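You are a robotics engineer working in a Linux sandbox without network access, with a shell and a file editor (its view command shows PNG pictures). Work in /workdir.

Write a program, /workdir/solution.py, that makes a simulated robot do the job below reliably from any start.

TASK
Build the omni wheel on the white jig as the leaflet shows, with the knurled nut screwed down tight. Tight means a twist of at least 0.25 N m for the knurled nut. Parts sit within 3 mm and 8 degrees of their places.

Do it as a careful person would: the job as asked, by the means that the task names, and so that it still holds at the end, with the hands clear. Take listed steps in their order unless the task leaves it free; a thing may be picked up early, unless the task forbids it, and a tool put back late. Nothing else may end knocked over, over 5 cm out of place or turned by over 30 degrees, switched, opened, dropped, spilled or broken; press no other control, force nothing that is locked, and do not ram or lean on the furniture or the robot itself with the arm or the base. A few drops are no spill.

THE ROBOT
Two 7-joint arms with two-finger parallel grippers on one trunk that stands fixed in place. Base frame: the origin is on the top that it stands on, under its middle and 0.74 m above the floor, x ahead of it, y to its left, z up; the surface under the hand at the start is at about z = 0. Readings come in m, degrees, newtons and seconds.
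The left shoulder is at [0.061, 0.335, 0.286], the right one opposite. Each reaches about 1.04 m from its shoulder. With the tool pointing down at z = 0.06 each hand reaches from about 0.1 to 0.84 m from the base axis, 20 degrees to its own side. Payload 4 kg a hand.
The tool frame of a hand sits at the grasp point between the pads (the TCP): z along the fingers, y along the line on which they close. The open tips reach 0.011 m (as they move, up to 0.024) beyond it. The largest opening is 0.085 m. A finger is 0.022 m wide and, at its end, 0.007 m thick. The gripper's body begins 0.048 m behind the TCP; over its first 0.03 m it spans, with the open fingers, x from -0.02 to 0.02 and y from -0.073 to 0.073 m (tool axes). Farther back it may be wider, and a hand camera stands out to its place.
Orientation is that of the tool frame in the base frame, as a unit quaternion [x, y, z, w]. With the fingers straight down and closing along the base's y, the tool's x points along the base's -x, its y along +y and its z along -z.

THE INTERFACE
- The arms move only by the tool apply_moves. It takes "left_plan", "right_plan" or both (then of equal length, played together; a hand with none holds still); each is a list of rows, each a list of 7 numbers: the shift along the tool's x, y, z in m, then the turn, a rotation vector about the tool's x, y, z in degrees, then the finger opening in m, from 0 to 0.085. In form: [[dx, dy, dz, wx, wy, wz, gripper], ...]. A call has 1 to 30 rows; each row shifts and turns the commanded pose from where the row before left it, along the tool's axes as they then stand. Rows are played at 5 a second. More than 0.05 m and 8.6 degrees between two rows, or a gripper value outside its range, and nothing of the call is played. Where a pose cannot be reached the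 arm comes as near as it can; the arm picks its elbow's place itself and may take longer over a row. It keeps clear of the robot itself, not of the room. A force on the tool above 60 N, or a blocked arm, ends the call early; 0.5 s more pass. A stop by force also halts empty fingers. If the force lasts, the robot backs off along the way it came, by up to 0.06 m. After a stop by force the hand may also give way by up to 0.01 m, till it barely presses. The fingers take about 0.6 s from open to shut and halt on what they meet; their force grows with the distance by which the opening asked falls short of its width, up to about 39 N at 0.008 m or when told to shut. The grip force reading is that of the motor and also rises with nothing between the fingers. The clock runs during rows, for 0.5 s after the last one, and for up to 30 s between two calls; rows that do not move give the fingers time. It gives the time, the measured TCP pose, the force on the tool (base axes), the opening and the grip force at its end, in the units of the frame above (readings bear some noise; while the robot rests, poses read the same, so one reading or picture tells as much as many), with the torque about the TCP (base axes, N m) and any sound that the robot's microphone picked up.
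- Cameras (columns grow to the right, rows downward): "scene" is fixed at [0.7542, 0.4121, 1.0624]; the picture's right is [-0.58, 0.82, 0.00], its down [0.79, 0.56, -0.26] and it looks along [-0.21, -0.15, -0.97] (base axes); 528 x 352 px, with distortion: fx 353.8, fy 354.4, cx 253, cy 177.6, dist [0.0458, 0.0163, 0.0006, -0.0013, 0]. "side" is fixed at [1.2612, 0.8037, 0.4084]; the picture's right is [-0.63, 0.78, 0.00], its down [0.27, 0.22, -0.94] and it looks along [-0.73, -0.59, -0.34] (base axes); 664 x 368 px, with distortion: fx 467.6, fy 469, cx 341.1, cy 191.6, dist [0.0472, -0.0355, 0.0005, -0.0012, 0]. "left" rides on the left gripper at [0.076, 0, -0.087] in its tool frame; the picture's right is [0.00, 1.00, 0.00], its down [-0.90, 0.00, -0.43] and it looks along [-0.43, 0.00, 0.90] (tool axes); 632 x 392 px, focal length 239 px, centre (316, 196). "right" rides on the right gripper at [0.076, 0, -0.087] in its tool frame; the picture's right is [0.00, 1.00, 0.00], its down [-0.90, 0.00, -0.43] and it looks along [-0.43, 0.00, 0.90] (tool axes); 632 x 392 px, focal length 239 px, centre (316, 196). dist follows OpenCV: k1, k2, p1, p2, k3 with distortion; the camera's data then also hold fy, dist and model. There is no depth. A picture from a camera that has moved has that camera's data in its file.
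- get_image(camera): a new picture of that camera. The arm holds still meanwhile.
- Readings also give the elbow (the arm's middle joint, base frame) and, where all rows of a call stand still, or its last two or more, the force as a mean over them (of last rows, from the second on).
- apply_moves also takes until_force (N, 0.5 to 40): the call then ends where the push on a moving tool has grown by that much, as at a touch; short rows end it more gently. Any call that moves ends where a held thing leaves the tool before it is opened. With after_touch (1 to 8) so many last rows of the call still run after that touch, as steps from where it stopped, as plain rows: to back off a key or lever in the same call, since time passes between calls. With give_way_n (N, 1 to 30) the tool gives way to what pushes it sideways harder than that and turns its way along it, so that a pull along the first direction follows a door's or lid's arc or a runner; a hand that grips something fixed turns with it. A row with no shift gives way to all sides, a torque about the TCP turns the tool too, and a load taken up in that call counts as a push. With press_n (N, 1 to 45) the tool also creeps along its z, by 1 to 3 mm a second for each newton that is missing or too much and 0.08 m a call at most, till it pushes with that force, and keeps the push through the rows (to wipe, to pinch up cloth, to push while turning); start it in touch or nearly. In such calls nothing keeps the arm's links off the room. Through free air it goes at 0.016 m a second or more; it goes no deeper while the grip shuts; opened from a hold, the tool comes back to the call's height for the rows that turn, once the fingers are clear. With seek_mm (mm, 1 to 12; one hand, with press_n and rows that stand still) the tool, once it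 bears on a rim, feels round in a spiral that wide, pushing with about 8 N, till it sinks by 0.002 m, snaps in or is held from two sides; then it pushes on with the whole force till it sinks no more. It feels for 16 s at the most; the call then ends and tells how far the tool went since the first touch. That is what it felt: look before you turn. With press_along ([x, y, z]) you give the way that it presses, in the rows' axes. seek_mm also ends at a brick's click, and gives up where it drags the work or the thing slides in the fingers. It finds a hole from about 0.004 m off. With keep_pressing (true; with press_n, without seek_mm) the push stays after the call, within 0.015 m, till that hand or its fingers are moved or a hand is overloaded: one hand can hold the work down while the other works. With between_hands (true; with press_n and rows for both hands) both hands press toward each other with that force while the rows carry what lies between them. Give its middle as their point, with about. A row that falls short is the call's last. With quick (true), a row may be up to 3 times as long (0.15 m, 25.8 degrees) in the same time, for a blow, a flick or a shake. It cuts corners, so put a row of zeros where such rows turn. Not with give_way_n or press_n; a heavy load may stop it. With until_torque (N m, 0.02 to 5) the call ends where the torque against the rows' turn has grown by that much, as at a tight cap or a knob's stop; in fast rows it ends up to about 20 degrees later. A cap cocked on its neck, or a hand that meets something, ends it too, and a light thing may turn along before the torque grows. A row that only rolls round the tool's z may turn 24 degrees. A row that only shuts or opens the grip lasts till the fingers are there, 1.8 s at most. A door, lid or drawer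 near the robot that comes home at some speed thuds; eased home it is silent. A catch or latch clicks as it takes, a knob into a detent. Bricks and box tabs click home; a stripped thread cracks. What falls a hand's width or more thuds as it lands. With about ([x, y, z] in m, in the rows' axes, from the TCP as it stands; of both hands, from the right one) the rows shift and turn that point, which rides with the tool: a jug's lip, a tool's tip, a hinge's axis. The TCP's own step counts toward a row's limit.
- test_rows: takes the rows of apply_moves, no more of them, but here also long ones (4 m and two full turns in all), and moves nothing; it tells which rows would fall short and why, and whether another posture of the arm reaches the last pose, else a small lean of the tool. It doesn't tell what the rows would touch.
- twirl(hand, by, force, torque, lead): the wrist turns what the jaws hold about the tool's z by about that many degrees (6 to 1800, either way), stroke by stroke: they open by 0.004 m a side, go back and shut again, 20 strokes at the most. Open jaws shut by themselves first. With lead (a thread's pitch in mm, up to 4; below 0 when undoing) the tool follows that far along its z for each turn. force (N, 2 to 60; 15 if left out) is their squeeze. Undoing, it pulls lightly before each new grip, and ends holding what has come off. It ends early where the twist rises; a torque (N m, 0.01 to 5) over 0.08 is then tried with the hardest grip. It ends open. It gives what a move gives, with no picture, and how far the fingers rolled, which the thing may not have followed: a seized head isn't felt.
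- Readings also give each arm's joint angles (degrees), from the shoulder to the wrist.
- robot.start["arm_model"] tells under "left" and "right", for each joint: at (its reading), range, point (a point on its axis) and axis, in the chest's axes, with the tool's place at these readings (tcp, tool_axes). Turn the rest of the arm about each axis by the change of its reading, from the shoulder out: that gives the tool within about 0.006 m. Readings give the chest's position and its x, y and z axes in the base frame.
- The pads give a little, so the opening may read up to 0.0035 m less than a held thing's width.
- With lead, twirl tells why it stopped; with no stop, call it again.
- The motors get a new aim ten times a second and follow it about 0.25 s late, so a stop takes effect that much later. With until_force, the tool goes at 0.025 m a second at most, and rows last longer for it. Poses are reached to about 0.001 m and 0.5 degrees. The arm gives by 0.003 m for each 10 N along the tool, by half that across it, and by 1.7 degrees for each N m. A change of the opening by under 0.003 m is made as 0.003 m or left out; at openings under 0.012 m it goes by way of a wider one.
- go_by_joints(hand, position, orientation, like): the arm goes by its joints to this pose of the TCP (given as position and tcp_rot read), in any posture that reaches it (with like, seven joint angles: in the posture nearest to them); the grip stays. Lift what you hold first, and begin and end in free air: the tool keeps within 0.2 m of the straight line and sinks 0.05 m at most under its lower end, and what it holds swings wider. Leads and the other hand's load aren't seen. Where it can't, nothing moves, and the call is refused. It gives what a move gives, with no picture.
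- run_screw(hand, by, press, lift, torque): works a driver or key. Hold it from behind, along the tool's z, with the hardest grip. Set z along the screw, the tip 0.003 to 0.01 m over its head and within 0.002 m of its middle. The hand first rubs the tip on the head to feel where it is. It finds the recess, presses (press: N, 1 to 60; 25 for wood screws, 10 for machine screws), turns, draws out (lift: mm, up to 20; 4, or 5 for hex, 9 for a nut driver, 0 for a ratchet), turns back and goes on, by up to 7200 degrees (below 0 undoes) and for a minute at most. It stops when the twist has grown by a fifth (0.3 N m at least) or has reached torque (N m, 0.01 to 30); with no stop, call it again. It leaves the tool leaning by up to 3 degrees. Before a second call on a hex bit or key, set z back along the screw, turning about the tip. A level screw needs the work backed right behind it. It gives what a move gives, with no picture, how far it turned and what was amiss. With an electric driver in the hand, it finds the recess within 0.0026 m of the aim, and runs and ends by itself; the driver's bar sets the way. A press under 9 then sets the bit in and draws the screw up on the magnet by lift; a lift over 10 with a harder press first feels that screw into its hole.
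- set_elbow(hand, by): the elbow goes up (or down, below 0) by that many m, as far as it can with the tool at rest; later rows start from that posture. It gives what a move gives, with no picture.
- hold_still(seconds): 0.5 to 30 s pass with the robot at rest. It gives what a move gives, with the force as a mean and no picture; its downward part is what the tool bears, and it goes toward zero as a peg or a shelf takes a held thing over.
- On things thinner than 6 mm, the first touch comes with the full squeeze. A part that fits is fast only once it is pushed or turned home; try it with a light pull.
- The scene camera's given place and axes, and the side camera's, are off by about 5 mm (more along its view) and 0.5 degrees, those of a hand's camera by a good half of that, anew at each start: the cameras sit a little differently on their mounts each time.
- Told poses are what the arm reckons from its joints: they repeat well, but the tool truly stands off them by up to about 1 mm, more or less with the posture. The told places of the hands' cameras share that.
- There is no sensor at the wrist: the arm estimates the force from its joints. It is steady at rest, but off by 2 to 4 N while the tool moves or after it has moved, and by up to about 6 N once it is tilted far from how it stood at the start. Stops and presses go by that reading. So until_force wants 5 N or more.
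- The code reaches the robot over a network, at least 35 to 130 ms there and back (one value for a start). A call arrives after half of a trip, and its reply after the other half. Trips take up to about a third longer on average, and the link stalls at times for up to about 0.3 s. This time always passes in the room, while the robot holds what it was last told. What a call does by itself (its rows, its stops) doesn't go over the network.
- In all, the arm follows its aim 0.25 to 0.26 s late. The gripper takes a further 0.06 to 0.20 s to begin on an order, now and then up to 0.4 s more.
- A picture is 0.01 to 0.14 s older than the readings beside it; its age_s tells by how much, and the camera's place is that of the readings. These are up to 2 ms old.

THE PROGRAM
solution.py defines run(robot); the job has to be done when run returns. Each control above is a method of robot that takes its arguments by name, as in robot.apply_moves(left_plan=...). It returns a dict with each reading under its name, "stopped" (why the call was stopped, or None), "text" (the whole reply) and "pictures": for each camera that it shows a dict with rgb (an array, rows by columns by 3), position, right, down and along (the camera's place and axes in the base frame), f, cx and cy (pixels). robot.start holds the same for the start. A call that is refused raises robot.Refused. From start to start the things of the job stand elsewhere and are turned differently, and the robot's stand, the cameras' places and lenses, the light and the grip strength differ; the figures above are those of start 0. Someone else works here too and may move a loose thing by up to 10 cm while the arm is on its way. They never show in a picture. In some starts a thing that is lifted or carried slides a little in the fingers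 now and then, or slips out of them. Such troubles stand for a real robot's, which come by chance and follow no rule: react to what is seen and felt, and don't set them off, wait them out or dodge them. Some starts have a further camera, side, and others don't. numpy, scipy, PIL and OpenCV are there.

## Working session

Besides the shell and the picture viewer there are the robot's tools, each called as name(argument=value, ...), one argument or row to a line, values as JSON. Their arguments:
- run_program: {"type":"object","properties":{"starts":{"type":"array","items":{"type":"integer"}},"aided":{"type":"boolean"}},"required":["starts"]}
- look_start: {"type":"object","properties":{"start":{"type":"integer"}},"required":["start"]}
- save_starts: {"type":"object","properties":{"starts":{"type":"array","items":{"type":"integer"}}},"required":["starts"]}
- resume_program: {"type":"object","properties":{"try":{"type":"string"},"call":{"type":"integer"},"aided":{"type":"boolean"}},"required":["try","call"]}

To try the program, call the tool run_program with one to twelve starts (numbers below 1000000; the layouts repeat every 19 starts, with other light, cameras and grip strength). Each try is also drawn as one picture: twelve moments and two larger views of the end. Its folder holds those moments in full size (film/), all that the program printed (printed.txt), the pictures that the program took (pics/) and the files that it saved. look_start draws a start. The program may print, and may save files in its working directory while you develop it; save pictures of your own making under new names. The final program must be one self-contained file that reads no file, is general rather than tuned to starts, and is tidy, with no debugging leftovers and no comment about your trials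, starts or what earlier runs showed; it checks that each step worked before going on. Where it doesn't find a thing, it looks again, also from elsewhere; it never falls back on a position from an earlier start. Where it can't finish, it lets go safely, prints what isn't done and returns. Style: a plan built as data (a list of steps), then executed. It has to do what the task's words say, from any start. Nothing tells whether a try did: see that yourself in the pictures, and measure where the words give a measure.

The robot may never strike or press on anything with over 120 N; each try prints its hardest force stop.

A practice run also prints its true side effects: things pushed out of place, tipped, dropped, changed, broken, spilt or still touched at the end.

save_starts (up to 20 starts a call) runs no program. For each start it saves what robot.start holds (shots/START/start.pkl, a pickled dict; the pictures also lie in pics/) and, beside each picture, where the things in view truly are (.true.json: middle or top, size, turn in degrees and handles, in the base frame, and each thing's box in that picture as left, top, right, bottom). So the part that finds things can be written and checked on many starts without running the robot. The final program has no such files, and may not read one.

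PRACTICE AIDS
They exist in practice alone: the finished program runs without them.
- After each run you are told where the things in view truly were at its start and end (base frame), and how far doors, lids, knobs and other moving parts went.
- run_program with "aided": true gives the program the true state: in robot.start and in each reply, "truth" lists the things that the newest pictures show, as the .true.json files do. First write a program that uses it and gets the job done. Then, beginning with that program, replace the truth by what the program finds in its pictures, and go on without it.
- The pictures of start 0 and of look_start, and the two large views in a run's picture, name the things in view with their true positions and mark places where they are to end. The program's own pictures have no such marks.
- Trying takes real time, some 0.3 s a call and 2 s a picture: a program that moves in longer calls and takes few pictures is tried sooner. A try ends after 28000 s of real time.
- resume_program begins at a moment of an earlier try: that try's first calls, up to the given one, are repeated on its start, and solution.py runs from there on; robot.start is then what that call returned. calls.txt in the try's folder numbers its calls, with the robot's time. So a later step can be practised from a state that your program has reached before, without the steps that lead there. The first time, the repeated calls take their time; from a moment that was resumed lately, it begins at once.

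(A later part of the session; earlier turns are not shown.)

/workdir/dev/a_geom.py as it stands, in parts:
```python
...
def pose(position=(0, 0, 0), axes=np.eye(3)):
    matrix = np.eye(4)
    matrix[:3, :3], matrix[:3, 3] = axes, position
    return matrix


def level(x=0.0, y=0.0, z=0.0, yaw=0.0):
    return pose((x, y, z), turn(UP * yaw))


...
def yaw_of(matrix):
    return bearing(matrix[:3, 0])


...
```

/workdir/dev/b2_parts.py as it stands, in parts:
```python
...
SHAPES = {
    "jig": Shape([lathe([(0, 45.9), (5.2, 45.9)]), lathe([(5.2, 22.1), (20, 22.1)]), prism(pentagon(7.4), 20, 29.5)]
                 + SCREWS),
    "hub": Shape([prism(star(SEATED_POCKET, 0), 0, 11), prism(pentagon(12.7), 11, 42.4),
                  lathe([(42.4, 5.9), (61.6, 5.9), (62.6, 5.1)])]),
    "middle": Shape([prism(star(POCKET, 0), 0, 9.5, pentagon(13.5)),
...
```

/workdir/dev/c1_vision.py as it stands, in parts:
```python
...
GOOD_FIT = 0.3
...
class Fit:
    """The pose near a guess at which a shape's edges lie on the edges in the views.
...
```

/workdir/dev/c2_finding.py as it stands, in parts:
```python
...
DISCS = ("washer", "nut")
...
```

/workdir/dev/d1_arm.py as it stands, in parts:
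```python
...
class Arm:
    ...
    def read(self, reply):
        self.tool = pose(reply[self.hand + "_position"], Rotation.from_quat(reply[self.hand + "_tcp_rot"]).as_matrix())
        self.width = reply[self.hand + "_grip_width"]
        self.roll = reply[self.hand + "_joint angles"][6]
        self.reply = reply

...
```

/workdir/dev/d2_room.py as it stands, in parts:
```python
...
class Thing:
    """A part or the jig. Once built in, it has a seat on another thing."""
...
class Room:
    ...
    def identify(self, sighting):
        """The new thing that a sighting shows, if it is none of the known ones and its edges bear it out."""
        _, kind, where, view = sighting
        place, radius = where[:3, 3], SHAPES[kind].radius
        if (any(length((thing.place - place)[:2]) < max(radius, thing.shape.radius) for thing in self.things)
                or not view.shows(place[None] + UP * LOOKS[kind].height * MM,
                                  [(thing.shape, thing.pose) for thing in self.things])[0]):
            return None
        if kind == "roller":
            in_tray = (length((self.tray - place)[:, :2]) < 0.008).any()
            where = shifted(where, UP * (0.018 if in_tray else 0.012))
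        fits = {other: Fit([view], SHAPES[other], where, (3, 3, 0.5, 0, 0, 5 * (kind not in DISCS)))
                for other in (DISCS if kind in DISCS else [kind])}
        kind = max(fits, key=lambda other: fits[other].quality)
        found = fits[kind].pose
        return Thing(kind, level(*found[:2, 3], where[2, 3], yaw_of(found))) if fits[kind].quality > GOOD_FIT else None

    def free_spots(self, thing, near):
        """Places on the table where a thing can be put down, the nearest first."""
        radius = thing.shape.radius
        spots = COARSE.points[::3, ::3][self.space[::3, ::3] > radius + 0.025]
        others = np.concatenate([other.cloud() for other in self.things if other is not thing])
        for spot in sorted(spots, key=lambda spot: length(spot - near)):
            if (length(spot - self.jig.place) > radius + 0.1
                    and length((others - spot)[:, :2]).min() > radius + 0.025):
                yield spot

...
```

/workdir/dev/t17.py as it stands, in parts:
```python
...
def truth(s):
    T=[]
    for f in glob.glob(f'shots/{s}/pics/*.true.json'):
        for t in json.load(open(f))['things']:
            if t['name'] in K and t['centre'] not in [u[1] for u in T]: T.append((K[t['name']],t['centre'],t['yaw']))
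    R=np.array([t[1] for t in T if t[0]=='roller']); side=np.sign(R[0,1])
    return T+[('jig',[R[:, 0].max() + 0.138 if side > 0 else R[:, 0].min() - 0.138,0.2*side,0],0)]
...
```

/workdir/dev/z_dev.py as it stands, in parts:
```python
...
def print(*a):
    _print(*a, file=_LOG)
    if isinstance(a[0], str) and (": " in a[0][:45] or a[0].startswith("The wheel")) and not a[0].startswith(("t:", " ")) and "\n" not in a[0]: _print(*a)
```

```bash
cd /workdir/dev; cat e2_job.py z_dev.py build.sh
```

```text
# ---------------------------------------------------------------- the job

LOOKOUTS = [  # rounds of places to look from: x, y and the way of the tool's x, as for the left hand
    [(0.27, 0.2, 90), (0.47, 0.25, 90), (0.66, 0.22, 90)],
    [(0.62, 0.08, 90), (0.35, 0.07, 90)],
    [(0.36, 0.2, 0), (0.64, 0.3, 0), (0.5, 0.15, -90)],
]
LOOKOUT_HEIGHT, TRIES, PITCH, TORQUE = 0.31, 5, 1.75, 0.45


class Job:
    def __init__(self, robot):
        self.robot, self.room, self.to_do = robot, Room(), list(PLAN)
        self.arm = self.held = self.in_hand = None

    # ---- getting to know the table

    def prepare(self):
        """Gives the job to the arm on the jig's side, parks the other one and finds all the things."""
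        robot, room = self.robot, self.room
        arms = {arm.side: arm for arm in (Arm(robot, "left"), Arm(robot, "right"))}
        pictures = robot.start["pictures"]
        found = sightings([View(pictures["scene"])] + [View(pictures[arm.hand], arm) for arm in arms.values()], ["jig"], 0.6)
        first = -1 if found and found[0].pose[1, 3] < 0 else 1
        for side in (first, -first):
            self.arm, idle = arms[side], arms[-side]
            idle.move(idle.raised(0.45), pose((0.376, 0.17 * idle.side, 0.45), idle.aim[:3, :3]))
            self.arm.move(self.arm.raised(LOOKOUT_HEIGHT))
            for views in self.look_round():
                for sighting in sightings(views, ["jig"], 0.65)[:1]:
                    room.things = [Thing("jig", sighting.pose)]
                    room.survey(views, self.wanted())
                    self.calibrate()
                    for view in views:
                        view.correct(self.arm.mount)
                    room.survey(views, self.wanted())
                    return
        raise GiveUp("the jig isn't found")

    def wanted(self):
        return [step.kind for step in self.to_do if step.action != "tighten"]

    def look_round(self):
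        """Looks over the table from more and more places, and gives all the views after each round."""
        arm, views = self.arm, []
        for places in LOOKOUTS:
            for x, y, yaw in places:
                self.travel(pose((x, y * arm.side, LOOKOUT_HEIGHT), tool_axes(yaw * arm.side)), WIDE)
                views.append(arm.look())
                keep(views[-1])  # dev
            yield views

    def calibrate(self):
        """Finds how the hand's camera sits, from pictures of the jig taken from several sides."""
        arm, jig = self.arm, self.room.jig
        ahead, views = bearing(jig.place - arm.shoulder), []
        for yaw, height, beyond in ((90, 0.1, 0), (90, 0.1, -0.14), (90, 0.1, 0.14),
                                    (0, 0.12, 0.02), (0, 0.12, -0.09), (-90, 0.1, 0)):
            tool = pose(jig.place + UP * height + heading(ahead) * beyond, tool_axes(ahead + yaw * arm.side))
            if arm.reaches(tool) and hand_solid(WIDE).gap(tool, self.room.obstacles()) > 0.005:
                self.travel(tool)
                views.append(arm.look())
        jig.pose = max((Fit(views[:1], jig.shape, jig.pose @ level(yaw=yaw), (4, 4, 4, 0, 0, 4))
                        for yaw in range(0, 72, 12)), key=lambda fit: fit.quality).pose
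        for spread in (4, 1):
            fits = [Fit([view], jig.shape, jig.pose, (spread, spread, spread, 0.3, 0.3, 1.5),
                        others=self.room.around(jig)) for view in views]
            for fit in fits * (spread == 1): note("calibrate", "jig", fit, fit.views[0])  # dev
            fits = [fit for fit in fits if fit.quality > GOOD_FIT]
            if len(fits) < 3:
                raise Trouble("the jig isn't seen well")
            arm.mount, jig.pose = camera_mount(fits)
        print("mount", (arm.mount * [1000, 1000, 1000, 1, 1, 1]).round(2), (jig.place * 1000).round(2), yaw_of(jig.pose))  # dev

    # ---- moving and measuring

    def travel(self, goal, opening=None):
        arm = self.arm
        solid = hand_solid(max(arm.width, opening or 0), (self.held.shape, self.in_hand) if self.held else None)
        arm.opening = opening or arm.opening
        arm.move(*self.room.route(arm, goal, solid, self.held))

    def measure(self, view, thing, spread):
        """Fits a thing near its known pose, and notes the new one if the picture bears it out."""
        if self.held:
            self.held.pose = view.tool @ self.in_hand
        fit = Fit([view], thing.shape, thing.pose, spread, turn(UP * yaw_of(thing.pose)), self.room.around(thing))
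        note("measure", thing.kind, fit, view)  # dev
        if fit.quality < GOOD_FIT:
            return False
        self.room.update(thing, fit.pose)
        return True

    def measure_held(self, view):
        """Finds how the part lies in the hand. It may have slid there, so a wide search competes with a close one."""
        thing = self.held
        spread = (1, 0.3, 0.6, 0, 0.7, 0.5) if thing.kind == "roller" else (1.5, 1, 1.5, 1, 2, 1.5)
        close, wide = (Fit([view], thing.shape, view.tool @ self.in_hand, spread, view.tool[:3, :3])
                       for spread in (spread, (4, 0.3, 4, 0, 7, 0.5)))
        note("held", thing.kind, close, view); note("wide", thing.kind, wide, view)  # dev
        fit = wide if wide.quality > close.quality + 0.06 else close
        if fit.quality < GOOD_FIT:
            raise Trouble(f"the {thing.kind} isn't seen in the hand")
        self.in_hand = inverse(view.tool) @ fit.pose

    # ---- taking and putting down

    def best_grasp(self, thing):
        """The most upright grasp that the arm reaches and that is clear of other things, if there is one."""
        arm, obstacles = self.arm, self.room.obstacles(thing, tray=thing.kind != "roller")
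        options = [grasp for grasp in grasps(thing) if arm.can_stand(grasp.tool)
                   and arm.reaches(backed(grasp.tool, 0.06)) and arm.reaches(shifted(grasp.tool, UP * 0.09))]
        for grasp in sorted(options, key=lambda grasp: grasp.tilt + arm.swing(grasp.tool) / 100):
            if hand_solid((grasp.hold.width + grasp.hold.room) * MM).gap(grasp.tool, obstacles) > 0.001:
                return grasp
        return None

    def choose(self, kind):
        """The loose part of this kind that lies nearest to the jig and can be taken."""
        for thing in sorted(self.room.loose(kind), key=lambda thing: length(thing.place - self.room.jig.place)):
            if self.best_grasp(thing):
                return thing
        raise Trouble(f"no {kind} is found that can be taken")

    def approach(self, thing):
        """Goes over a part and looks at it from close by. Returns the grasp for it."""
        arm, grasp = self.arm, self.best_grasp(thing)
        for _ in range(3):
            if grasp is None:
                raise Trouble(f"the {thing.kind} can't be reached")
            self.travel(backed(grasp.tool, 0.06), (grasp.hold.width + grasp.hold.room) * MM)
            if not self.measure(arm.look(), thing, (3, 3, 0.3, 0, 0, 4 * (thing.kind not in DISCS))):
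                self.room.things.remove(thing)
                raise Trouble(f"the {thing.kind} isn't where it was")
            before, grasp = grasp, self.best_grasp(thing)
            if (grasp and grasp.hold.width == before.hold.width and arm.swing(grasp.tool) < 20
                    and length((grasp.tool - before.tool)[:3, 3]) < 0.015):
                return grasp
        raise Trouble(f"the {thing.kind} doesn't stay put")

    def take(self, thing):
        """Grips a part and lifts it. Returns the tilt of the grasp."""
        arm, (tool, hold, tilt) = self.arm, self.approach(thing)
        arm.move(backed(tool, 0.025))
        for height in (0.008, 0.0):
            arm.move(backed(tool, height), pace=0.01, touching=True)
            say("down", height, arm, backed(tool, height))  # dev
            if (tool[:3, 3] - arm.tool[:3, 3]) @ tool[:3, 2] > height + 0.0025:
                raise Trouble(f"the fingers met something beside the {thing.kind}")
        in_hand = inverse(arm.tool) @ thing.pose
        arm.grip(0.0)
        say("gripped", thing.kind, arm, tool, tilt)  # dev
        if abs(arm.width - hold.width * MM) > 0.007:
            arm.grip((hold.width + hold.room) * MM)
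            raise Trouble(f"the fingers didn't close on the {thing.kind}")
        if thing.kind == "roller":
            in_hand = pose(in_hand[:3, 3] * [1, 0, 1], turn([180, 0, 0]) @ turn(UP * 90))
        self.held, self.in_hand, arm.holding = thing, in_hand, arm.width
        arm.move(shifted(tool, UP * 0.015), pace=0.008, touching=True)
        arm.move(shifted(tool, UP * 0.04), pace=0.015)
        return tilt

    def lower(self, seat, tool, stages, wiggle=(0, 0, 0)):
        """Lowers the held part stage by stage, and wiggles it where it is held up. Tells whether it got down."""
        arm = self.arm
        arm.move(shifted(tool, UP * stages[0] * MM), pace=0.02)
        for stage in stages[1:]:
            goal = shifted(tool, UP * stage * MM)
            arm.move(goal, pace=0.004, touching=True)
            say("lower", stage, arm, goal)  # dev
            for x, y, yaw in np.diag(wiggle)[[2, 1, 0]]:
                if (x or y or yaw) and arm.tool[2, 3] > goal[2, 3] + 1.5 * MM:
                    offsets = [level(x * sign * MM, y * sign * MM, 0, yaw * sign) for sign in (1, -1, 0)]
                    arm.move(*(seat @ offset @ inverse(seat) @ goal for offset in offsets), pace=0.0012, touching=True)
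                    say("WIGGLE", (x, y, yaw), arm, goal)  # dev
            if arm.tool[2, 3] > goal[2, 3] + 1.8 * MM:
                return False
            if arm.tool[2, 3] < goal[2, 3] + 0.9 * MM:
                arm.settle(0.4)
        return True

    def let_go(self):
        arm, thing = self.arm, self.held
        thing.pose, self.held = arm.tool @ self.in_hand, None
        arm.grip(arm.width + WAYS[thing.kind].release * MM)
        say("let go", thing.kind, arm, arm.aim)  # dev
        arm.move(backed(arm.aim, 0.02), pace=0.007, touching=True)
        arm.move(backed(arm.aim, 0.04), pace=0.02)

    def put_aside(self):
        """Puts the held part down on a free piece of table that the upright hand reaches."""
        arm, thing = self.arm, self.held
        obstacles, solid = self.room.obstacles(thing), hand_solid(arm.width + 0.01)
        lying, rest = arm.tool @ self.in_hand, -thing.shape.extent[0, 2] * (thing.kind == "roller")
        for spot in self.room.free_spots(thing, lying[:3, 3]):
            if not all(arm.reaches(pose(spot + UP * z, tool_axes(0)), 0.02) for z in (0, 0.12)):
                continue
            swing = bearing(spot - arm.shoulder) - bearing(lying[:3, 3] - arm.shoulder)
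            seat = level(*spot[:2], rest, yaw_of(lying) + swing)
            over = shifted(seat @ inverse(self.in_hand), UP * 0.03)
            if arm.can_stand(over) and arm.reaches(shifted(over, -UP * 0.03)) and solid.gap(over, obstacles) > 0.005:
                self.travel(over)
                self.measure_held(arm.look())
                self.lower(seat, seat @ inverse(self.in_hand), (8, 3, 0))
                self.let_go()
                thing.pose = level(*thing.place[:2], rest, yaw_of(thing.pose))
                return
        raise Trouble("there is no free place on the table")

    def make_room(self, step):
        """Moves away the loose parts that lie where the wheel or the fingers will be."""
        for thing in self.room.loose():
            cloud = thing.cloud()
            apart = length((cloud - self.room.jig.place)[:, :2])
            if thing.kind != step.kind and (apart < np.where(cloud[:, 2] > 0.015, 0.085, 0.066)).any():
                self.take(thing)
                self.put_aside()

    # ---- building

    def tool_on(self, seat, way):
        """The pose of the tool that puts the held part on a seat with the least turning of the hand."""
        tools = [seat @ alike @ inverse(self.in_hand) for alike in way.turns]
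        solid, obstacles = hand_solid(self.arm.width), with_margin(self.room.leaflet, 0.005)
        tools = [tool for tool in tools if self.arm.can_stand(tool) and solid.gap(tool, obstacles) > 0]
        if not tools:
            raise Trouble(f"the {self.held.kind} can't be brought to its place")
        return min(tools, key=self.arm.swing)

    def seat_of(self, step):
        seat = self.room.built(step.base)[0].pose @ step.seat
        return level(*seat[:3, 3], yaw_of(seat))

    def bring(self, step):
        """Takes the step's part with an upright hand and lowers it onto its seat. Returns the part."""
        arm, way, (base,) = self.arm, WAYS[step.kind], self.room.built(step.base)
        self.make_room(step)
        thing = self.choose(step.kind)
        if self.take(thing) > 0 and step.kind != "roller":
            self.put_aside()
            if self.take(thing) > 0:
                raise Trouble(f"the {step.kind} can't be taken upright")
        for _ in range(4):
            tool = self.tool_on(self.seat_of(step), way)
            self.travel(shifted(tool, (UP * way.hover - heading(yaw_of(tool)) * way.aside) * MM))
            view = arm.look()
            self.measure_held(view)
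            if not self.measure(view, base, (1, 1, 0.4, 0.1, 0.1, 0.3 if step.base == "jig" else 2)):
                raise Trouble(f"the {base.kind} isn't seen")
            tool = self.tool_on(self.seat_of(step), way)
            arm.move(shifted(tool, UP * way.hover * MM))
            if self.lower(self.seat_of(step), tool, way.stages, way.wiggle):
                return thing
            arm.move(shifted(tool, UP * way.hover * MM), pace=0.01)
        raise Trouble(f"the {step.kind} doesn't go in")

    def build(self, step):
        thing, (base,) = self.bring(step), self.room.built(step.base)
        self.let_go()
        view = self.arm.look()
        if step.kind == "roller":
            self.measure(view, base, (1, 1, 0.4, 0.1, 0.1, 2))
        seat = self.seat_of(step)
        thing.pose = seat if step.kind == "roller" else level(*seat[:3, 3], yaw_of(thing.pose))
        self.measure(view, thing, (0.5, 0.7, 0.3, 0.3, 0, 0.7) if step.kind == "roller" else (1, 1, 1, 0.5, 0.5, 2))
        print("   seat miss", (carry(inverse(seat), thing.place) * 1000).round(2))  # dev
        thing.base, thing.seat = base, step.seat

    def start_nut(self, step):
        """Sets the nut on the end of the stud and gives it its first turn."""
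        arm, nut = self.arm, self.bring(step)
        arm.play([np.zeros(6)] * 8, press_n=5)
        nut.pose, self.held = arm.tool @ self.in_hand, None
        print("   nut touches at", (nut.place - self.seat_of(step)[:3, 3]) * 1000)  # dev
        arm.twirl(360, PITCH, TORQUE)
        nut.pose = shifted(level(*self.seat_of(step)[:2, 3], nut.place[2]), -UP * PITCH * MM)
        if not self.measure(arm.look(), nut, (0.7, 0.7, 1.5, 0.3, 0.3, 0)):
            self.room.things.remove(nut)
            raise Trouble("the nut isn't on the stud")
        nut.base, nut.seat = self.room.built(step.base)[0], step.seat

    def tighten(self, step):
        """Turns the nut till it twice stops the wrist with the torque asked for, and lies on the washer."""
        arm, (nut,), stops = self.arm, self.room.built("nut"), 0
        for _ in range(8):
            before = arm.tool[2, 3]
            stops = stops + 1 if arm.twirl(1080, PITCH, TORQUE) else 0
            nut.pose = shifted(nut.pose, UP * (arm.tool[2, 3] - before))
            self.measure(arm.look(), nut, (0.7, 0.7, 1.5, 0.3, 0.3, 0))
            print("   nut", (nut.place - self.seat_of(step)[:3, 3]) * 1000, carry(inverse(arm.tool), nut.place) * 1000)  # dev
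            if stops == 2:
                return
        raise Trouble("the nut doesn't get tight")

    # ---- running the plan

    def recover(self):
        """Gets the hand empty and clear, and looks for the loose things anew."""
        arm = self.arm
        arm.aim = arm.tool
        if self.held and arm.holding is None:
            self.room.things.remove(self.held)
            self.held = None
        arm.move(backed(arm.aim, 0.04), pace=0.01, touching=True)
        if self.held:
            self.put_aside()
        for views in self.look_round():
            if self.room.survey(views, self.wanted()):
                return

    def work(self):
        self.prepare()
        while self.to_do:
            step = self.to_do[0]
            print("STEP", step.name, self.arm.reply["t"])  # dev
            for attempt in range(TRIES):
                try:
                    if attempt:
                        self.recover()
                    getattr(self, step.action)(step)
                    break
                except (Trouble, self.robot.Refused) as trouble:
                    print(f"{step.name}: {trouble}")
            else:
                raise GiveUp(f"{TRIES} tries failed")
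            self.to_do.pop(0)

    def withdraw(self):
        arm = self.arm
        arm.aim = arm.tool
        arm.move(backed(arm.aim, 0.03), pace=0.01, touching=True)
        arm.move(arm.raised(0.25))


def camera_mount(fits):
    """The camera's mounting and the jig's pose that agree best with the edges found in all these fits."""
    def misses(values):
        mount, where = values[:6] * [MM, MM, MM, 1, 1, 1], level(*values[6:9] * MM, values[9])
        rows = [values[:3] / 4, values[3:6] / 0.3, [values[8] / 0.1]]
        for fit in fits:
            (edges,) = fit.edges
            edges.view.correct(mount)
            off = ((edges.view.project(carry(where, edges.local)) - edges.pixels) * edges.across).sum(1)
            rows.append((off - fit.target) * np.sqrt(fit.weight) * 0.5)
        return np.concatenate(rows)

    first = np.r_[np.zeros(6), fits[0].pose[:3, 3] / MM, yaw_of(fits[0].pose)]
    values = least_squares(misses, first, x_scale="jac").x
    misses(values)
    return values[:6] * [MM, MM, MM, 1, 1, 1], level(*values[6:9] * MM, values[9])


def run(robot):
    job = Job(robot)
    try:
        job.work()
        print("The wheel is built and its nut is tight.")
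    except (GiveUp, Trouble, robot.Refused) as reason:
        print(f"Stopped: {reason}. Not done: {'; '.join(step.name for step in job.to_do)}.")
    job.withdraw()


# ---- dev only
import pickle
np.set_printoptions(suppress=True, linewidth=200, legacy="1.25")
_SEEN = []
def keep(view):
    if not hasattr(view, "n"):
        _SEEN.append(0); view.n = len(_SEEN)
        pickle.dump(dict(rgb=view.rgb.astype(np.uint8), told=view.told, camera=view.camera, focal=view.focal, centre=view.centre, tool=view.tool, opening=view.opening), open(f"v{view.n:03d}.pkl", "wb"))
    return view.n
def note(what, kind, fit, view):
    n = keep(view)
    pickle.dump((kind, fit.guess, fit.pose, fit.spread, fit.axes, [(next(k for k in SHAPES if SHAPES[k] is s), p) for s, p in fit.others]), open(f"v{n:03d}_{what}_{kind}.fit", "wb"))
    T = fit.pose
    _LOG.write(f"  v{n} {what} {kind} {(T[:3,3]*1000).round(1)} yaw {yaw_of(T):.1f} d {(fit.state*fit.spread*[1000,1000,1000,1,1,1]).round(1)} q {fit.quality:.2f} n {fit.count}\n")
def say(what, arg, arm, goal, *more):
    _LOG.write(f"    {what} {arg} {more or ''} err {((arm.tool[:3,3]-goal[:3,3])*1000).round(1)} F {arm.reply[arm.hand+'_force']} w {arm.width} t {arm.reply['t']} {np.round(arm.reply[arm.hand+'_joint angles']).astype(int) if what in('gripped','let go') else ''}\n")
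_LOG = open("log.txt", "w", buffering=1)
_print = print
def print(*a):
    _print(*a, file=_LOG)
    if isinstance(a[0], str) and (": " in a[0][:45] or a[0].startswith("The wheel")) and not a[0].startswith(("t:", " ")) and "\n" not in a[0]: _print(*a)
#!/bin/sh
cd /workdir/dev; cat [a-e]*_*.py "$@" > ../solution.py; python3 -m py_compile ../solution.py
```

```bash
cd /workdir/dev; cat lib.py fake.py t17.py t21.py; ls ../runs
```

```text
import pickle,glob,sys,time,json
from PIL import Image,ImageDraw
import os
_src=''.join(open('/workdir/dev/'+f).read() for f in sorted(os.listdir('/workdir/dev')) if f[0] in 'abcde' and f.endswith('.py') and ('_' in f[:3]))
exec(compile(_src,'sol','exec'))
np.set_printoptions(suppress=True,linewidth=200)
def pk(f):
    d=pickle.load(open(f,'rb')); return list(d['pictures'].values())[0] if 'pictures' in d else d
import types
def fakearm(tool,told,mount,w): return types.SimpleNamespace(tool=tool,camera=inverse(tool)@told,mount=mount,width=w)
def load(f,mount=np.zeros(6)):
    d=pk(f); return View(d,fakearm(pose(d['tp'],d['tR']),camera_of(d),mount,d['w']))
def mont(ims,out,cols=3,labels=None):
    w,h=ims[0].size; W=Image.new('RGB',(w*cols,h*((len(ims)+cols-1)//cols)))
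    for k,im in enumerate(ims):
        im=im.copy()
        if labels: ImageDraw.Draw(im).text((3,3),str(labels[k]),fill=(255,255,0))
        W.paste(im,((k%cols)*w,(k//cols)*h))
    W.save(out)
def draw(view,fits,half=110,size=480,ctr=None,mask=True):
    fits=fits if isinstance(fits,list) else [fits]
    c=view.project(carry(fits[0].pose,fits[0].shape.middle)) if ctr is None else np.array(ctr,float)
    s=size/2/half; M=np.array([[s,0,size/2-s*c[0]],[0,s,size/2-s*c[1]]])
    im=cv2.warpAffine(view.rgb,M,(size,size),flags=cv2.INTER_CUBIC).clip(0,255).astype(np.uint8)
    if mask:
        m=cv2.warpAffine(view.clear,M,(size,size)); im[(m==0)]=(im[m==0]*0.7+[0,0,50]).astype(np.uint8)
    for f in fits:
        e=Edges(view,f.shape,f.pose,f.axes,f.spread,f.others)
        if not len(e.pixels): continue
        e.search(4); w=(e.strength*np.exp(-0.5*(e.found/0.8)**2)).max(1)
        for p,ww in zip(e.pixels@M[:,:2].T+M[:,2],w):
            cv2.circle(im,tuple(np.round(p*16).astype(int)),14,(0,255,255) if ww>0.35 else (255,0,255),-1,cv2.LINE_AA,4)
    return Image.fromarray(im)
def desc(f):
    T=f.pose; return f"{(T[:3,3]*1000).round(2)} yaw {yaw_of(T):.2f} tilt {T[2,:2].round(3)*57.3} q {f.quality:.2f} n {f.count}"
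def lv(run,n,mount=None):
    d=pickle.load(open(glob.glob(f'/workdir/runs/{rn(run)}/v{n:03d}.pkl')[0],'rb')); t=d['told']
    if mount is None:
        M=inverse(t)@d['camera']; mount=np.r_[M[:3,3],turn_of(M[:3,:3])]
    return View(dict(rgb=d['rgb'],position=t[:3,3],right=t[:3,0],down=t[:3,1],along=t[:3,2],f=d['focal'][0],cx=d['centre'][0]+.5,cy=d['centre'][1]+.5),fakearm(d['tool'],t,mount,d['opening']))
def lf(run,n,what,kind):
    k,guess,p,spread,axes,others=pickle.load(open(glob.glob(f'/workdir/runs/{rn(run)}/v{n:03d}_{what}_{kind}.fit')[0],'rb'))
    class F: pass
    f=F(); f.shape=SHAPES[k]; f.guess=guess; f.pose=p; f.spread=spread; f.axes=axes; f.others=[(SHAPES[a],b) for a,b in others]; f.sp=spread/[MM,MM,MM,1,1,1]
    return f
def bright(v,g=0.55):
    v.rgb=255*(v.rgb/255)**g; return v
def rn(run): return run if isinstance(run,str) else '%03d_*'%run
# dry run of the planner without a robot, from saved lookouts or truth
import sys; sys.path.insert(0,'dev')
from t17 import *
class R: pass
def mk(s):
    r=R(); r.start=pickle.load(open(f'shots/{s}/start.pkl','rb')); T=truth(s); job=Job(r); room=job.room
    room.things=[Thing('jig',level(*T[-1][1][:2],0,0))]
    for k,c,yaw in T[:-1]:
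        if k=='leaflet':
            face=box((-0.21,0.21),(0,0),(0,0.265),0.01); face[:,1]=face[:,2]*0.135/0.265
            room.leaflet=carry(level(*c[:2],0,yaw)@level(0,-0.0965),np.r_[face,box((-0.21,0.21),(0.135,0.193),(0,0.2),0.02)])
        else: room.things.append(Thing(k,level(*c[:2],0.018*(k=='roller'),yaw)))
    P=np.array([t.place for t in room.loose('roller')])
    room.tray=box((P[:,0].min()-0.025,P[:,0].max()+0.025),(P[:,1].min()-0.03,P[:,1].max()+0.03),(0.008,0.02),0.008)
    X=COARSE.points; free=(np.abs(X[...,1])<0.38)&(X[...,0]>-0.08)&(X[...,0]<1.08)
    for Q in (room.tray,room.leaflet,ROBOT_POSTS):
        i=np.round((Q[:,:2]-[-0.2,-0.5])/0.005).astype(int); m=np.zeros(free.shape,np.uint8); m[i[:,1],i[:,0]]=1; free&=cv2.dilate(m,np.ones((4,4)))==0
    room.space=COARSE.room_in(free)
    job.arm=Arm(r,'left' if P[0,1]>0 else 'right'); return job
def put(arm,tool):
    arm.aim=arm.tool=tool; arm.roll=-arm.side*(arm.stance(tool)[3]-bearing(arm.to_wrist(tool)))
if __name__=='__main__':
  for s in range(19):
    job=mk(s); t=time.time(); out=[]; arm=job.arm
    for k in ('hub','middle','cover','washer','nut'):
        put(arm,pose(job.room.jig.place+UP*0.11,tool_axes(0)))
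        th=job.room.loose(k)[0]; g=job.best_grasp(th); out.append((k,g and g.tilt,g and g.hold.width))
        if g is not None:
            try: out.append(len(job.room.route(job.arm,backed(g.tool,0.06),hand_solid(0.07))))
            except Trouble as e: out.append('NOWAY')
    print(s,out,'%.1fs'%(time.time()-t))
import sys; sys.path.insert(0,'dev')
from lib import *
K={"hub plate": "hub", "middle plate": "middle", "cover plate": "cover", "thrust washer": "washer", "knurled nut": "nut", "wheel roller": "roller","leaflet":"leaflet"}
def truth(s):
    T=[]
    for f in glob.glob(f'shots/{s}/pics/*.true.json'):
        for t in json.load(open(f))['things']:
            if t['name'] in K and t['centre'] not in [u[1] for u in T]: T.append((K[t['name']],t['centre'],t['yaw']))
    R=np.array([t[1] for t in T if t[0]=='roller']); side=np.sign(R[0,1])
    return T+[('jig',[R[:, 0].max() + 0.138 if side > 0 else R[:, 0].min() - 0.138,0.2*side,0],0)]
def views(s):
    st=pickle.load(open(f'shots/{s}/start.pkl','rb')); V={}
    for c,p in st['pictures'].items():
        V[c]=View(p) if c in('scene','side') else View(p,fakearm(pose(st[c+'_position'],Rotation.from_quat(st[c+'_tcp_rot']).as_matrix()),camera_of(p),np.zeros(6),0.085))
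    return V
if __name__=='__main__':
  for s in map(int,sys.argv[1:]):
    T=truth(s); V=views(s); t0=time.time()
    for c in ('scene','left','right'):
        S=sightings([V[c]],LOOKS,0.2); out=[]
        for k in LOOKS:
            same=lambda a: a==k or {a,k}=={'washer','nut'}
            ok=lambda g: any(same(t[0]) and length(g.pose[:2,3]-t[1][:2])<0.025 for t in T)
            tr=[max([g.score for g in S if g.kind==k and length(g.pose[:2,3]-t[1][:2])<0.025],default=0) for t in T if t[0]==k and V[c].shows(np.array([t[1]]))[0]]
            fa=max([g.score for g in S if g.kind==k and not any(length(g.pose[:2,3]-t[1][:2])<(0.025 if t[0] in('roller','washer','nut') else 0.07) for t in T)],default=0)
            out.append(f"{k[:3]} {'-' if not tr else '%.0f'%(100*np.median(tr))}{'/%.0f'%(100*fa) if fa else ''}")
        print(s,c[:2],'|'.join(out),end='   ')
    L=find_leaflet([V[c] for c in ('scene','left','right')]); t=[t for t in T if t[0]=='leaflet'][0]
    if L is not None:
        q=carry(inverse(level(*t[1][:2],0,t[2])),L[L[:,2]==0][[0,42]]); print('leaf',((q[:,:2]-[[-0.21,-0.0965],[0.21,-0.0965]])*1000).round().ravel(),'%.1fs'%(time.time()-t0))
    else: print('no leaflet')
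import sys; sys.path.insert(0,'dev')
from t17 import *
for s in (7,13,11,12,22,37):
    T=truth(s%19); V=[lv(f'011_start{s}',n) for n in range(1,4)]; t=time.time()
    r=Room(); r.things=[Thing('jig',sightings(V,['jig'],0.65)[0].pose)]; r.survey(V,[p.kind for p in PLAN[:-1]])
    print(r.tray.min(0),r.tray.max(0),time.time()-t)
002_start0
003_start0
004_start6
005_start6
006_start6
007_start6
008_start6
009_start6
010_start2
010_start3
011_start11
011_start12
011_start13
011_start22
011_start37
011_start7
```

```bash
cd /workdir && python3 - <<'E'
import re
p='dev/d2_room.py'; s=open(p).read()
old=s[s.index("        fits = {other: Fit([view]"):s.index("    def free_spots")]
new='''        guesses = [(kind, where)]
        if kind == "middle":  # its two layers of arms look alike from above
            guesses.append((kind, where @ level(yaw=36)))
        if kind in DISCS:
            guesses = [(disc, where) for disc in DISCS]
        fits = [(kind, Fit([view], SHAPES[kind], guess, (3, 3, 0.5, 0, 0, 5 * (kind not in DISCS))))
                for kind, guess in guesses]
        kind, fit = max(fits, key=lambda pair: pair[1].quality)
        print("     id", [(k, round(f.quality, 2)) for k, f in fits]) if len(fits) > 1 else 0  # dev
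        return Thing(kind, level(*fit.pose[:2, 3], where[2, 3], yaw_of(fit.pose))) if fit.quality > GOOD_FIT else None

'''
s=s.replace(old,new); open(p,'w').write(s)
E
python3 dev/t21.py 2>&1 | cut -c1-260; python3 - <<'E'
import sys; sys.path.insert(0,'/workdir/dev')
import os; os.chdir('/workdir')
from t17 import *
for s in (7,13,11,12,22,37): print(s,[(t[2]%72) for t in truth(s%19) if t[0]=='middle'])
E
```

```text
leaflet 0.8696882724761963 [0.46  0.097 0.   ] 0.0
     id [('washer', 0.62), ('nut', 0.86)]
     id [('washer', 0.84), ('nut', 0.5)]
     id [('middle', 0.77), ('middle', 0.44)]
survey [] [('nut', 160, -74, 0, 0), ('washer', 215, -334, 0, 0), ('roller', 636, -177, 18, 4), ('roller', 740, -174, 18, 179), ('roller', 689, -177, 18, 2), ('roller', 689, -258, 18, 0), ('roller', 793, -259, 18, 178), ('roller', 740, -260, 18, 0), ('roller', 
[ 0.61  -0.29   0.008] [ 0.865 -0.14   0.02 ] 3.893552780151367
leaflet 0.8267377018928528 [ 0.493 -0.046  0.   ] -172.0
     id [('middle', 0.33), ('middle', 0.64)]
     id [('washer', 0.77), ('nut', 0.57)]
     id [('washer', 0.63), ('nut', 0.76)]
survey [] [('roller', 365, 175, 18, -1), ('middle', 751, 318, 0, 75), ('roller', 207, 257, 18, -2), ('roller', 311, 258, 18, 3), ('roller', 260, 257, 18, 0), ('washer', 541, 121, 0, 0), ('roller', 363, 260, 18, 2), ('nut', 787, -57, 0, 0), ('roller', 312, 175,
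[0.135 0.145 0.008] [0.385 0.29  0.02 ] 3.845926284790039
leaflet 0.8398974537849426 [ 0.472 -0.186  0.   ] -176.00000000000003
     id [('washer', 0.44), ('nut', 0.72)]
     id [('washer', 0.75), ('nut', 0.49)]
     id [('middle', 0.64), ('middle', 0.32)]
survey [] [('nut', 976, 331, 0, 0), ('roller', 312, 256, 18, 2), ('roller', 364, 175, 18, 0), ('roller', 207, 256, 18, -2), ('roller', 260, 256, 18, 2), ('cover', 851, 250, 0, 48), ('roller', 365, 258, 18, 0), ('roller', 155, 259, 18, 179), ('roller', 312, 172
[0.135 0.14  0.008] [0.385 0.29  0.02 ] 3.8472750186920166
leaflet 0.8118192553520203 [ 0.467 -0.166  0.   ] 172.0
     id [('washer', 0.55), ('nut', 0.73)]
     id [('washer', 0.77), ('nut', 0.51)]
     id [('middle', 0.68), ('middle', 0.35)]
survey [] [('nut', 767, 218, 0, 0), ('roller', 364, 260, 18, 2), ('roller', 313, 260, 18, -2), ('roller', 260, 258, 18, 3), ('roller', 417, 174, 18, 3), ('roller', 417, 257, 18, 0), ('roller', 364, 175, 18, 0), ('roller', 208, 258, 18, -2), ('roller', 313, 175
[0.185 0.14  0.008] [0.44 0.29 0.02] 3.78584885597229
leaflet 0.905970573425293 [0.51  0.157 0.   ] 0.0
     id [('washer', 0.44), ('nut', 0.58)]
     id [('washer', 0.88), ('nut', 0.55)]
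     id [('middle', 0.27), ('middle', 0.53)]
survey [] [('nut', 76, -172, 0, 0), ('washer', 460, -296, 0, 0), ('roller', 686, -177, 18, 178), ('roller', 633, -177, 18, 2), ('roller', 737, -177, 18, 4), ('roller', 790, -177, 18, 177), ('roller', 841, -177, 18, 178), ('roller', 790, -263, 18, 177), ('rolle
[ 0.61  -0.295  0.008] [ 0.865 -0.145  0.02 ] 3.7823538780212402
leaflet 0.8413987755775452 [ 0.433 -0.161  0.   ] -178.00000000000003
     id [('washer', 0.48), ('nut', 0.75)]
     id [('middle', 0.67), ('middle', 0.33)]
     id [('washer', 0.81), ('nut', 0.59)]
survey [] [('nut', 964, 248, 0, 0), ('roller', 311, 259, 18, 2), ('roller', 365, 259, 18, -2), ('roller', 364, 175, 18, 0), ('roller', 260, 256, 18, 0), ('roller', 207, 257, 18, -2), ('roller', 155, 256, 18, 3), ('roller', 310, 175, 18, 178), ('roller', 155, 1
[0.135 0.145 0.008] [0.385 0.29  0.02 ] 3.914621114730835
7 [14.0]
13 [3.0]
11 [29.0]
12 [1.0]
22 [61.0]
37 [46.0]
```

```bash
cd /workdir && dev/build.sh z_dev.py && echo ok
```

```text
ok
```

run_program(
  starts=[6,2],
)

```text
start 6: the program ran to its end; ended at 661 s after 378 calls; force stops 0; side effects: none; picture: runs/012_start6/film.png
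truly, at the start (base frame, m): hub plate middle [0.491, 0.319, 0.031], turned -151.0 degrees; middle plate middle [0.471, 0.088, 0.013], turned 166.0 degrees; cover plate middle [0.72, 0.247, 0.004], turned -148.0 degrees; thrust washer middle [0.872, 0.147, 0.004], turned 16.0 degrees; wheel roller middle [0.365, 0.259, 0.018], turned 180.0 degrees; wheel roller middle [0.312, 0.259, 0.018], turned 180.0 degrees; wheel roller middle [0.261, 0.259, 0.018], turned 180.0 degrees; wheel roller middle [0.208, 0.259, 0.018], turned 180.0 degrees; wheel roller middle [0.156, 0.259, 0.018], turned 180.0 degrees; wheel roller middle [0.365, 0.175, 0.018], turned 180.0 degrees; wheel roller middle [0.312, 0.175, 0.018], turned 180.0 degrees; wheel roller middle [0.261, 0.175, 0.018], turned 180.0 degrees; wheel roller middle [0.208, 0.175, 0.018], turned 180.0 degrees; wheel roller middle [0.156, 0.175, 0.018], turned 180.0 degrees; knurled nut middle [0.954, 0.076, 0.007], turned -49.0 degrees; leaflet middle [0.557, -0.176, 0.133], turned -178.0 degrees
truly, at the end (base frame, m): hub plate middle [0.507, 0.202, 0.051], turned -180.0 degrees; middle plate middle [0.505, 0.202, 0.044], turned 179.0 degrees; cover plate middle [0.503, 0.202, 0.06], turned 179.0 degrees; thrust washer middle [0.505, 0.201, 0.068], turned 22.0 degrees; wheel roller middle [0.489, 0.25, 0.028], turned -72.0 degrees; wheel roller middle [0.489, 0.154, 0.028], turned -108.0 degrees; wheel roller middle [0.521, 0.249, 0.053], turned -109.0 degrees; wheel roller middle [0.464, 0.173, 0.053], turned 35.0 degrees; wheel roller middle [0.555, 0.201, 0.053], turned 179.0 degrees; wheel roller middle [0.546, 0.232, 0.028], turned -144.0 degrees; wheel roller middle [0.454, 0.202, 0.028], turned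 -180.0 degrees; wheel roller middle [0.546, 0.172, 0.028], turned 144.0 degrees; wheel roller middle [0.465, 0.232, 0.053], turned -37.0 degrees; wheel roller middle [0.52, 0.154, 0.053], turned -73.0 degrees; knurled nut middle [0.505, 0.202, 0.079], turned 65.0 degrees; leaflet middle [0.557, -0.176, 0.133], turned -178.0 degrees
hub plate on the jig: the part slipped out of the fingers
The wheel is built and its nut is tight.

start 2: the program ran to its end; ended at 667 s after 365 calls; force stops 0; side effects: none; picture: runs/012_start2/film.png
truly, at the start (base frame, m): hub plate middle [0.646, 0.263, 0.031], turned -103.0 degrees; middle plate middle [0.521, 0.053, 0.013], turned -45.0 degrees; cover plate middle [0.964, 0.194, 0.004], turned -64.0 degrees; thrust washer middle [0.757, 0.035, 0.004], turned -76.0 degrees; wheel roller middle [0.365, 0.259, 0.018], turned 180.0 degrees; wheel roller middle [0.312, 0.259, 0.018], turned 180.0 degrees; wheel roller middle [0.261, 0.259, 0.018], turned 180.0 degrees; wheel roller middle [0.208, 0.259, 0.018], turned 180.0 degrees; wheel roller middle [0.156, 0.259, 0.018], turned 180.0 degrees; wheel roller middle [0.365, 0.175, 0.018], turned 180.0 degrees; wheel roller middle [0.312, 0.175, 0.018], turned 180.0 degrees; wheel roller middle [0.261, 0.175, 0.018], turned 180.0 degrees; wheel roller middle [0.208, 0.175, 0.018], turned 180.0 degrees; wheel roller middle [0.156, 0.175, 0.018], turned 180.0 degrees; knurled nut middle [0.904, 0.069, 0.007], turned 93.0 degrees; leaflet middle [0.478, -0.182, 0.133], turned -172.0 degrees
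truly, at the end (base frame, m): hub plate middle [0.506, 0.204, 0.051], turned -109.0 degrees; middle plate middle [0.505, 0.202, 0.044], turned -37.0 degrees; cover plate middle [0.506, 0.201, 0.06], turned -38.0 degrees; thrust washer middle [0.505, 0.201, 0.068], turned -74.0 degrees; wheel roller middle [0.491, 0.25, 0.028], turned -74.0 degrees; wheel roller middle [0.488, 0.154, 0.028], turned -109.0 degrees; wheel roller middle [0.522, 0.25, 0.053], turned -109.0 degrees; wheel roller middle [0.464, 0.174, 0.053], turned 35.0 degrees; wheel roller middle [0.555, 0.201, 0.053], turned 179.0 degrees; wheel roller middle [0.547, 0.231, 0.028], turned -145.0 degrees; wheel roller middle [0.454, 0.203, 0.028], turned 179.0 degrees; wheel roller middle [0.545, 0.171, 0.028], turned 143.0 degrees; wheel roller middle [0.465, 0.233, 0.053], turned -37.0 degrees; wheel roller middle [0.52, 0.154, 0.053], turned -74.0 degrees; knurled nut middle [0.505, 0.202, 0.079], turned -158.0 degrees; leaflet middle [0.478, -0.182, 0.133], turned -172.0 degrees
The wheel is built and its nut is tight.
```

```bash
cd /workdir && head -60 runs/012_start6/log.txt | cut -c1-220
```

```text
leaflet 0.838285505771637 [ 0.558 -0.181  0.   ] -178.00000000000003
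     id [('washer', 0.57), ('nut', 0.7)]
     id [('washer', 0.71), ('nut', 0.49)]
     id [('middle', 0.29), ('middle', 0.59)]
survey [] [('roller', 210, 174, 18, 2), ('roller', 367, 259, 18, 0), ('roller', 314, 261, 18, 0), ('roller', 263, 174, 18, -2), ('roller', 209, 260, 18, 3), ('roller', 263, 261, 18, 1), ('roller', 368, 175, 18, -2), ('hu
  v4 calibrate jig [505.7 201.9  -0.6] yaw 36.0 d [-0.1 -0.2 -0.6 -0.1  0.   0. ] q 0.69 n 519
  v5 calibrate jig [506.  201.9  -0.1] yaw 36.0 d [ 0.2 -0.1 -0.1 -0.  -0.  -0.1] q 0.65 n 532
  v6 calibrate jig [505.6 202.1  -0.2] yaw 36.1 d [-0.2  0.  -0.2 -0.1  0.1  0.1] q 0.64 n 527
  v7 calibrate jig [505.4 202.1  -0.9] yaw 36.0 d [-0.4 -0.  -0.9  0.1  0.1 -0. ] q 0.66 n 519
  v8 calibrate jig [505.9 202.1  -0.5] yaw 36.0 d [ 0.1  0.  -0.5  0.   0.  -0.1] q 0.74 n 354
  v9 calibrate jig [505.9 202.3  -0.6] yaw 36.1 d [ 0.1  0.2 -0.6  0.1 -0.1  0.1] q 0.69 n 505
mount [ 0.03 -0.32  3.15  0.07 -0.32 -0.09] [505.85 202.05   0.  ] 36.0473201215384
leaflet 0.842284619808197 [ 0.558 -0.176  0.   ] -178.00000000000003
     id [('washer', 0.51), ('nut', 0.69)]
     id [('washer', 0.71), ('nut', 0.5)]
     id [('middle', 0.28), ('middle', 0.6)]
survey [] [('roller', 208, 174, 18, 3), ('roller', 208, 259, 18, 3), ('roller', 365, 259, 18, 0), ('roller', 312, 261, 18, 0), ('hub', 490, 318, 0, 65), ('roller', 261, 261, 18, -1), ('roller', 261, 175, 18, -2), ('rolle
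STEP hub plate on the jig 30.6
  v10 measure middle [471.5  87.9  -0.7] yaw 94.0 d [ 0.3  0.2 -0.7  0.   0.   0. ] q 0.60 n 1607
    down 0.008  err [-0.3  0.2  0.1] F [-1.9, 0.3, 0.6] w 0.0704 t 40.0 
    down 0.0  err [ 0.2  0.2 -0.2] F [-1.4, 0.9, 1.4] w 0.0704 t 40.9 
    gripped middle (0,) err [0.  0.2 0.2] F [-2.1, 1.1, 1.9] w 0.046 t 42.8 [  6  50 -38  99  41  46  59]
  v11 held middle [474.7  41.1  29.7] yaw 89.8 d [-1.6  0.2  0.2  0.3 -0.1 -0.2] q 0.54 n 1206
  v11 wide middle [474.7  41.1  29.7] yaw 89.8 d [-1.6  0.2  0.2  0.  -0.1 -0.3] q 0.53 n 1206
    lower 3  err [ 0.2 -0.7 -0.3] F [-0.8, -0.1, -2.3] w 0.046 t 48.8 
    lower 0  err [ 0.7 -0.1 -0. ] F [-0.9, -0.8, -2.4] w 0.046 t 49.8 
    let go middle  err [0.4 0.  0.1] F [-1.0, -0.5, -0.8] w 0.0544 t 51.0 [ 11  53 -39  92  41  51  60]
  v12 measure hub [489.7 318.6  -0.6] yaw 65.3 d [ 0.5  0.3 -0.6  0.   0.  -0. ] q 0.64 n 1087
    down 0.008  err [0.5 0.4 0. ] F [-0.4, -0.2, 1.3] w 0.0484 t 58.2 
    down 0.0  err [ 0.6 -0.1  0.3] F [-0.1, 0.2, 0.7] w 0.0484 t 59.1 
    gripped hub (0,) err [ 0.7 -0.   0.4] F [-0.3, 0.7, 0.5] w 0.0288 t 60.5 [-21  44 -34 108  37  40  62]
h: 0.0852
right_grip_force: 0.1
right_joint angles: [33.2, 5.9, 7.6, 74.0, -0.8, 100.2, 154.2]
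right_elbow: [0.0999, -0.3101, 0.7039]
left joints allow a turn about the tool's z of: [140.0, -330.0]
chest position: [-0.0, 0.0, 0.2859]
chest axes: [[1.0, 0.0, 0.0], [0.0, 1.0, 0.0], [0.0, 0.0, 1.0]]
stopped in row 3 (left hand): the held thing left the tool; the commanded pose is now the measured one
hub plate on the jig: the part slipped out of the fingers
leaflet 0.8525964021682739 [ 0.558 -0.176  0.   ] -178.00000000000003
     id [('washer', 0.49), ('nut', 0.68)]
     id [('washer', 0.68), ('nut', 0.49)]
     id [('middle', 0.6), ('middle', 0.29)]
survey [] [('roller', 365, 259, 18, 0), ('roller', 262, 174, 18, -1), ('roller', 208, 260, 18, -2), ('roller', 209, 174, 18, 0), ('roller', 261, 260, 18, -1), ('nut', 952, 78, 0, 0), ('roller', 156, 260, 18, 0), ('roller
  v16 measure hub [493.6 318.9  -0.5] yaw 65.2 d [ 0.2 -0.4 -0.5  0.   0.   0.2] q 0.64 n 1097
    down 0.008  err [ 0.3 -0.2  0.1] F [-1.1, -0.4, 0.8] w 0.0488 t 83.5 
    down 0.0  err [ 0.2  0.1 -0.2] F [-0.6, -0.9, 2.0] w 0.0488 t 84.5 
    gripped hub (0,) err [ 0.3  0.1 -0.1] F [-1.3, -0.8, 2.4] w 0.0292 t 85.8 [ -12   40  -19  107   21   36 -103]
  v17 held hub [506.5 201.5  44.4] yaw 36.3 d [0.  0.3 0.4 0.2 0.1 0. ] q 0.61 n 756
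  v17 wide hub [506.5 201.5  44.5] yaw 36.4 d [ 0.1  0.3  0.4  0.   0.1 -0. ] q 0.61 n 759
  v17 measure jig [505.6 201.6  -0.1] yaw 36.0 d [-0.5 -0.2 -0.2 -0.   0.  -0. ] q 0.65 n 178
    lower 6  err [ 0.1 -0.1 -0.4] F [0.0, -0.2, -0.8] w 0.0292 t 93.0 
    lower 0  err [-0.2  0.2 -0.3] F [0.6, -0.6, -0.9] w 0.0292 t 94.2 
    let go hub  err [-0.1  0.1 -0.2] F [0.4, -0.6, 1.2] w 0.0416 t 95.5 [ -1  42 -26 100  26  44 -92]
  v18 measure hub [505.8 201.7  19.4] yaw 35.8 d [ 0.2 -0.  -0.4  0.  -0.1  0. ] q 0.61 n 1057
   seat miss [ 0.26 -0.01 -0.42]
STEP roller 1 in the hub plate 98.2
  v19 measure roller [365.  175.   17.9] yaw -179.5 d [-0.3 -0.7 -0.1  0.   0.   2. ] q 0.54 n 141
    down 0.008  err [0.1 0.1 0.1] F [0.2, -0.8, 0.9] w 0.0304 t 105.6 
```

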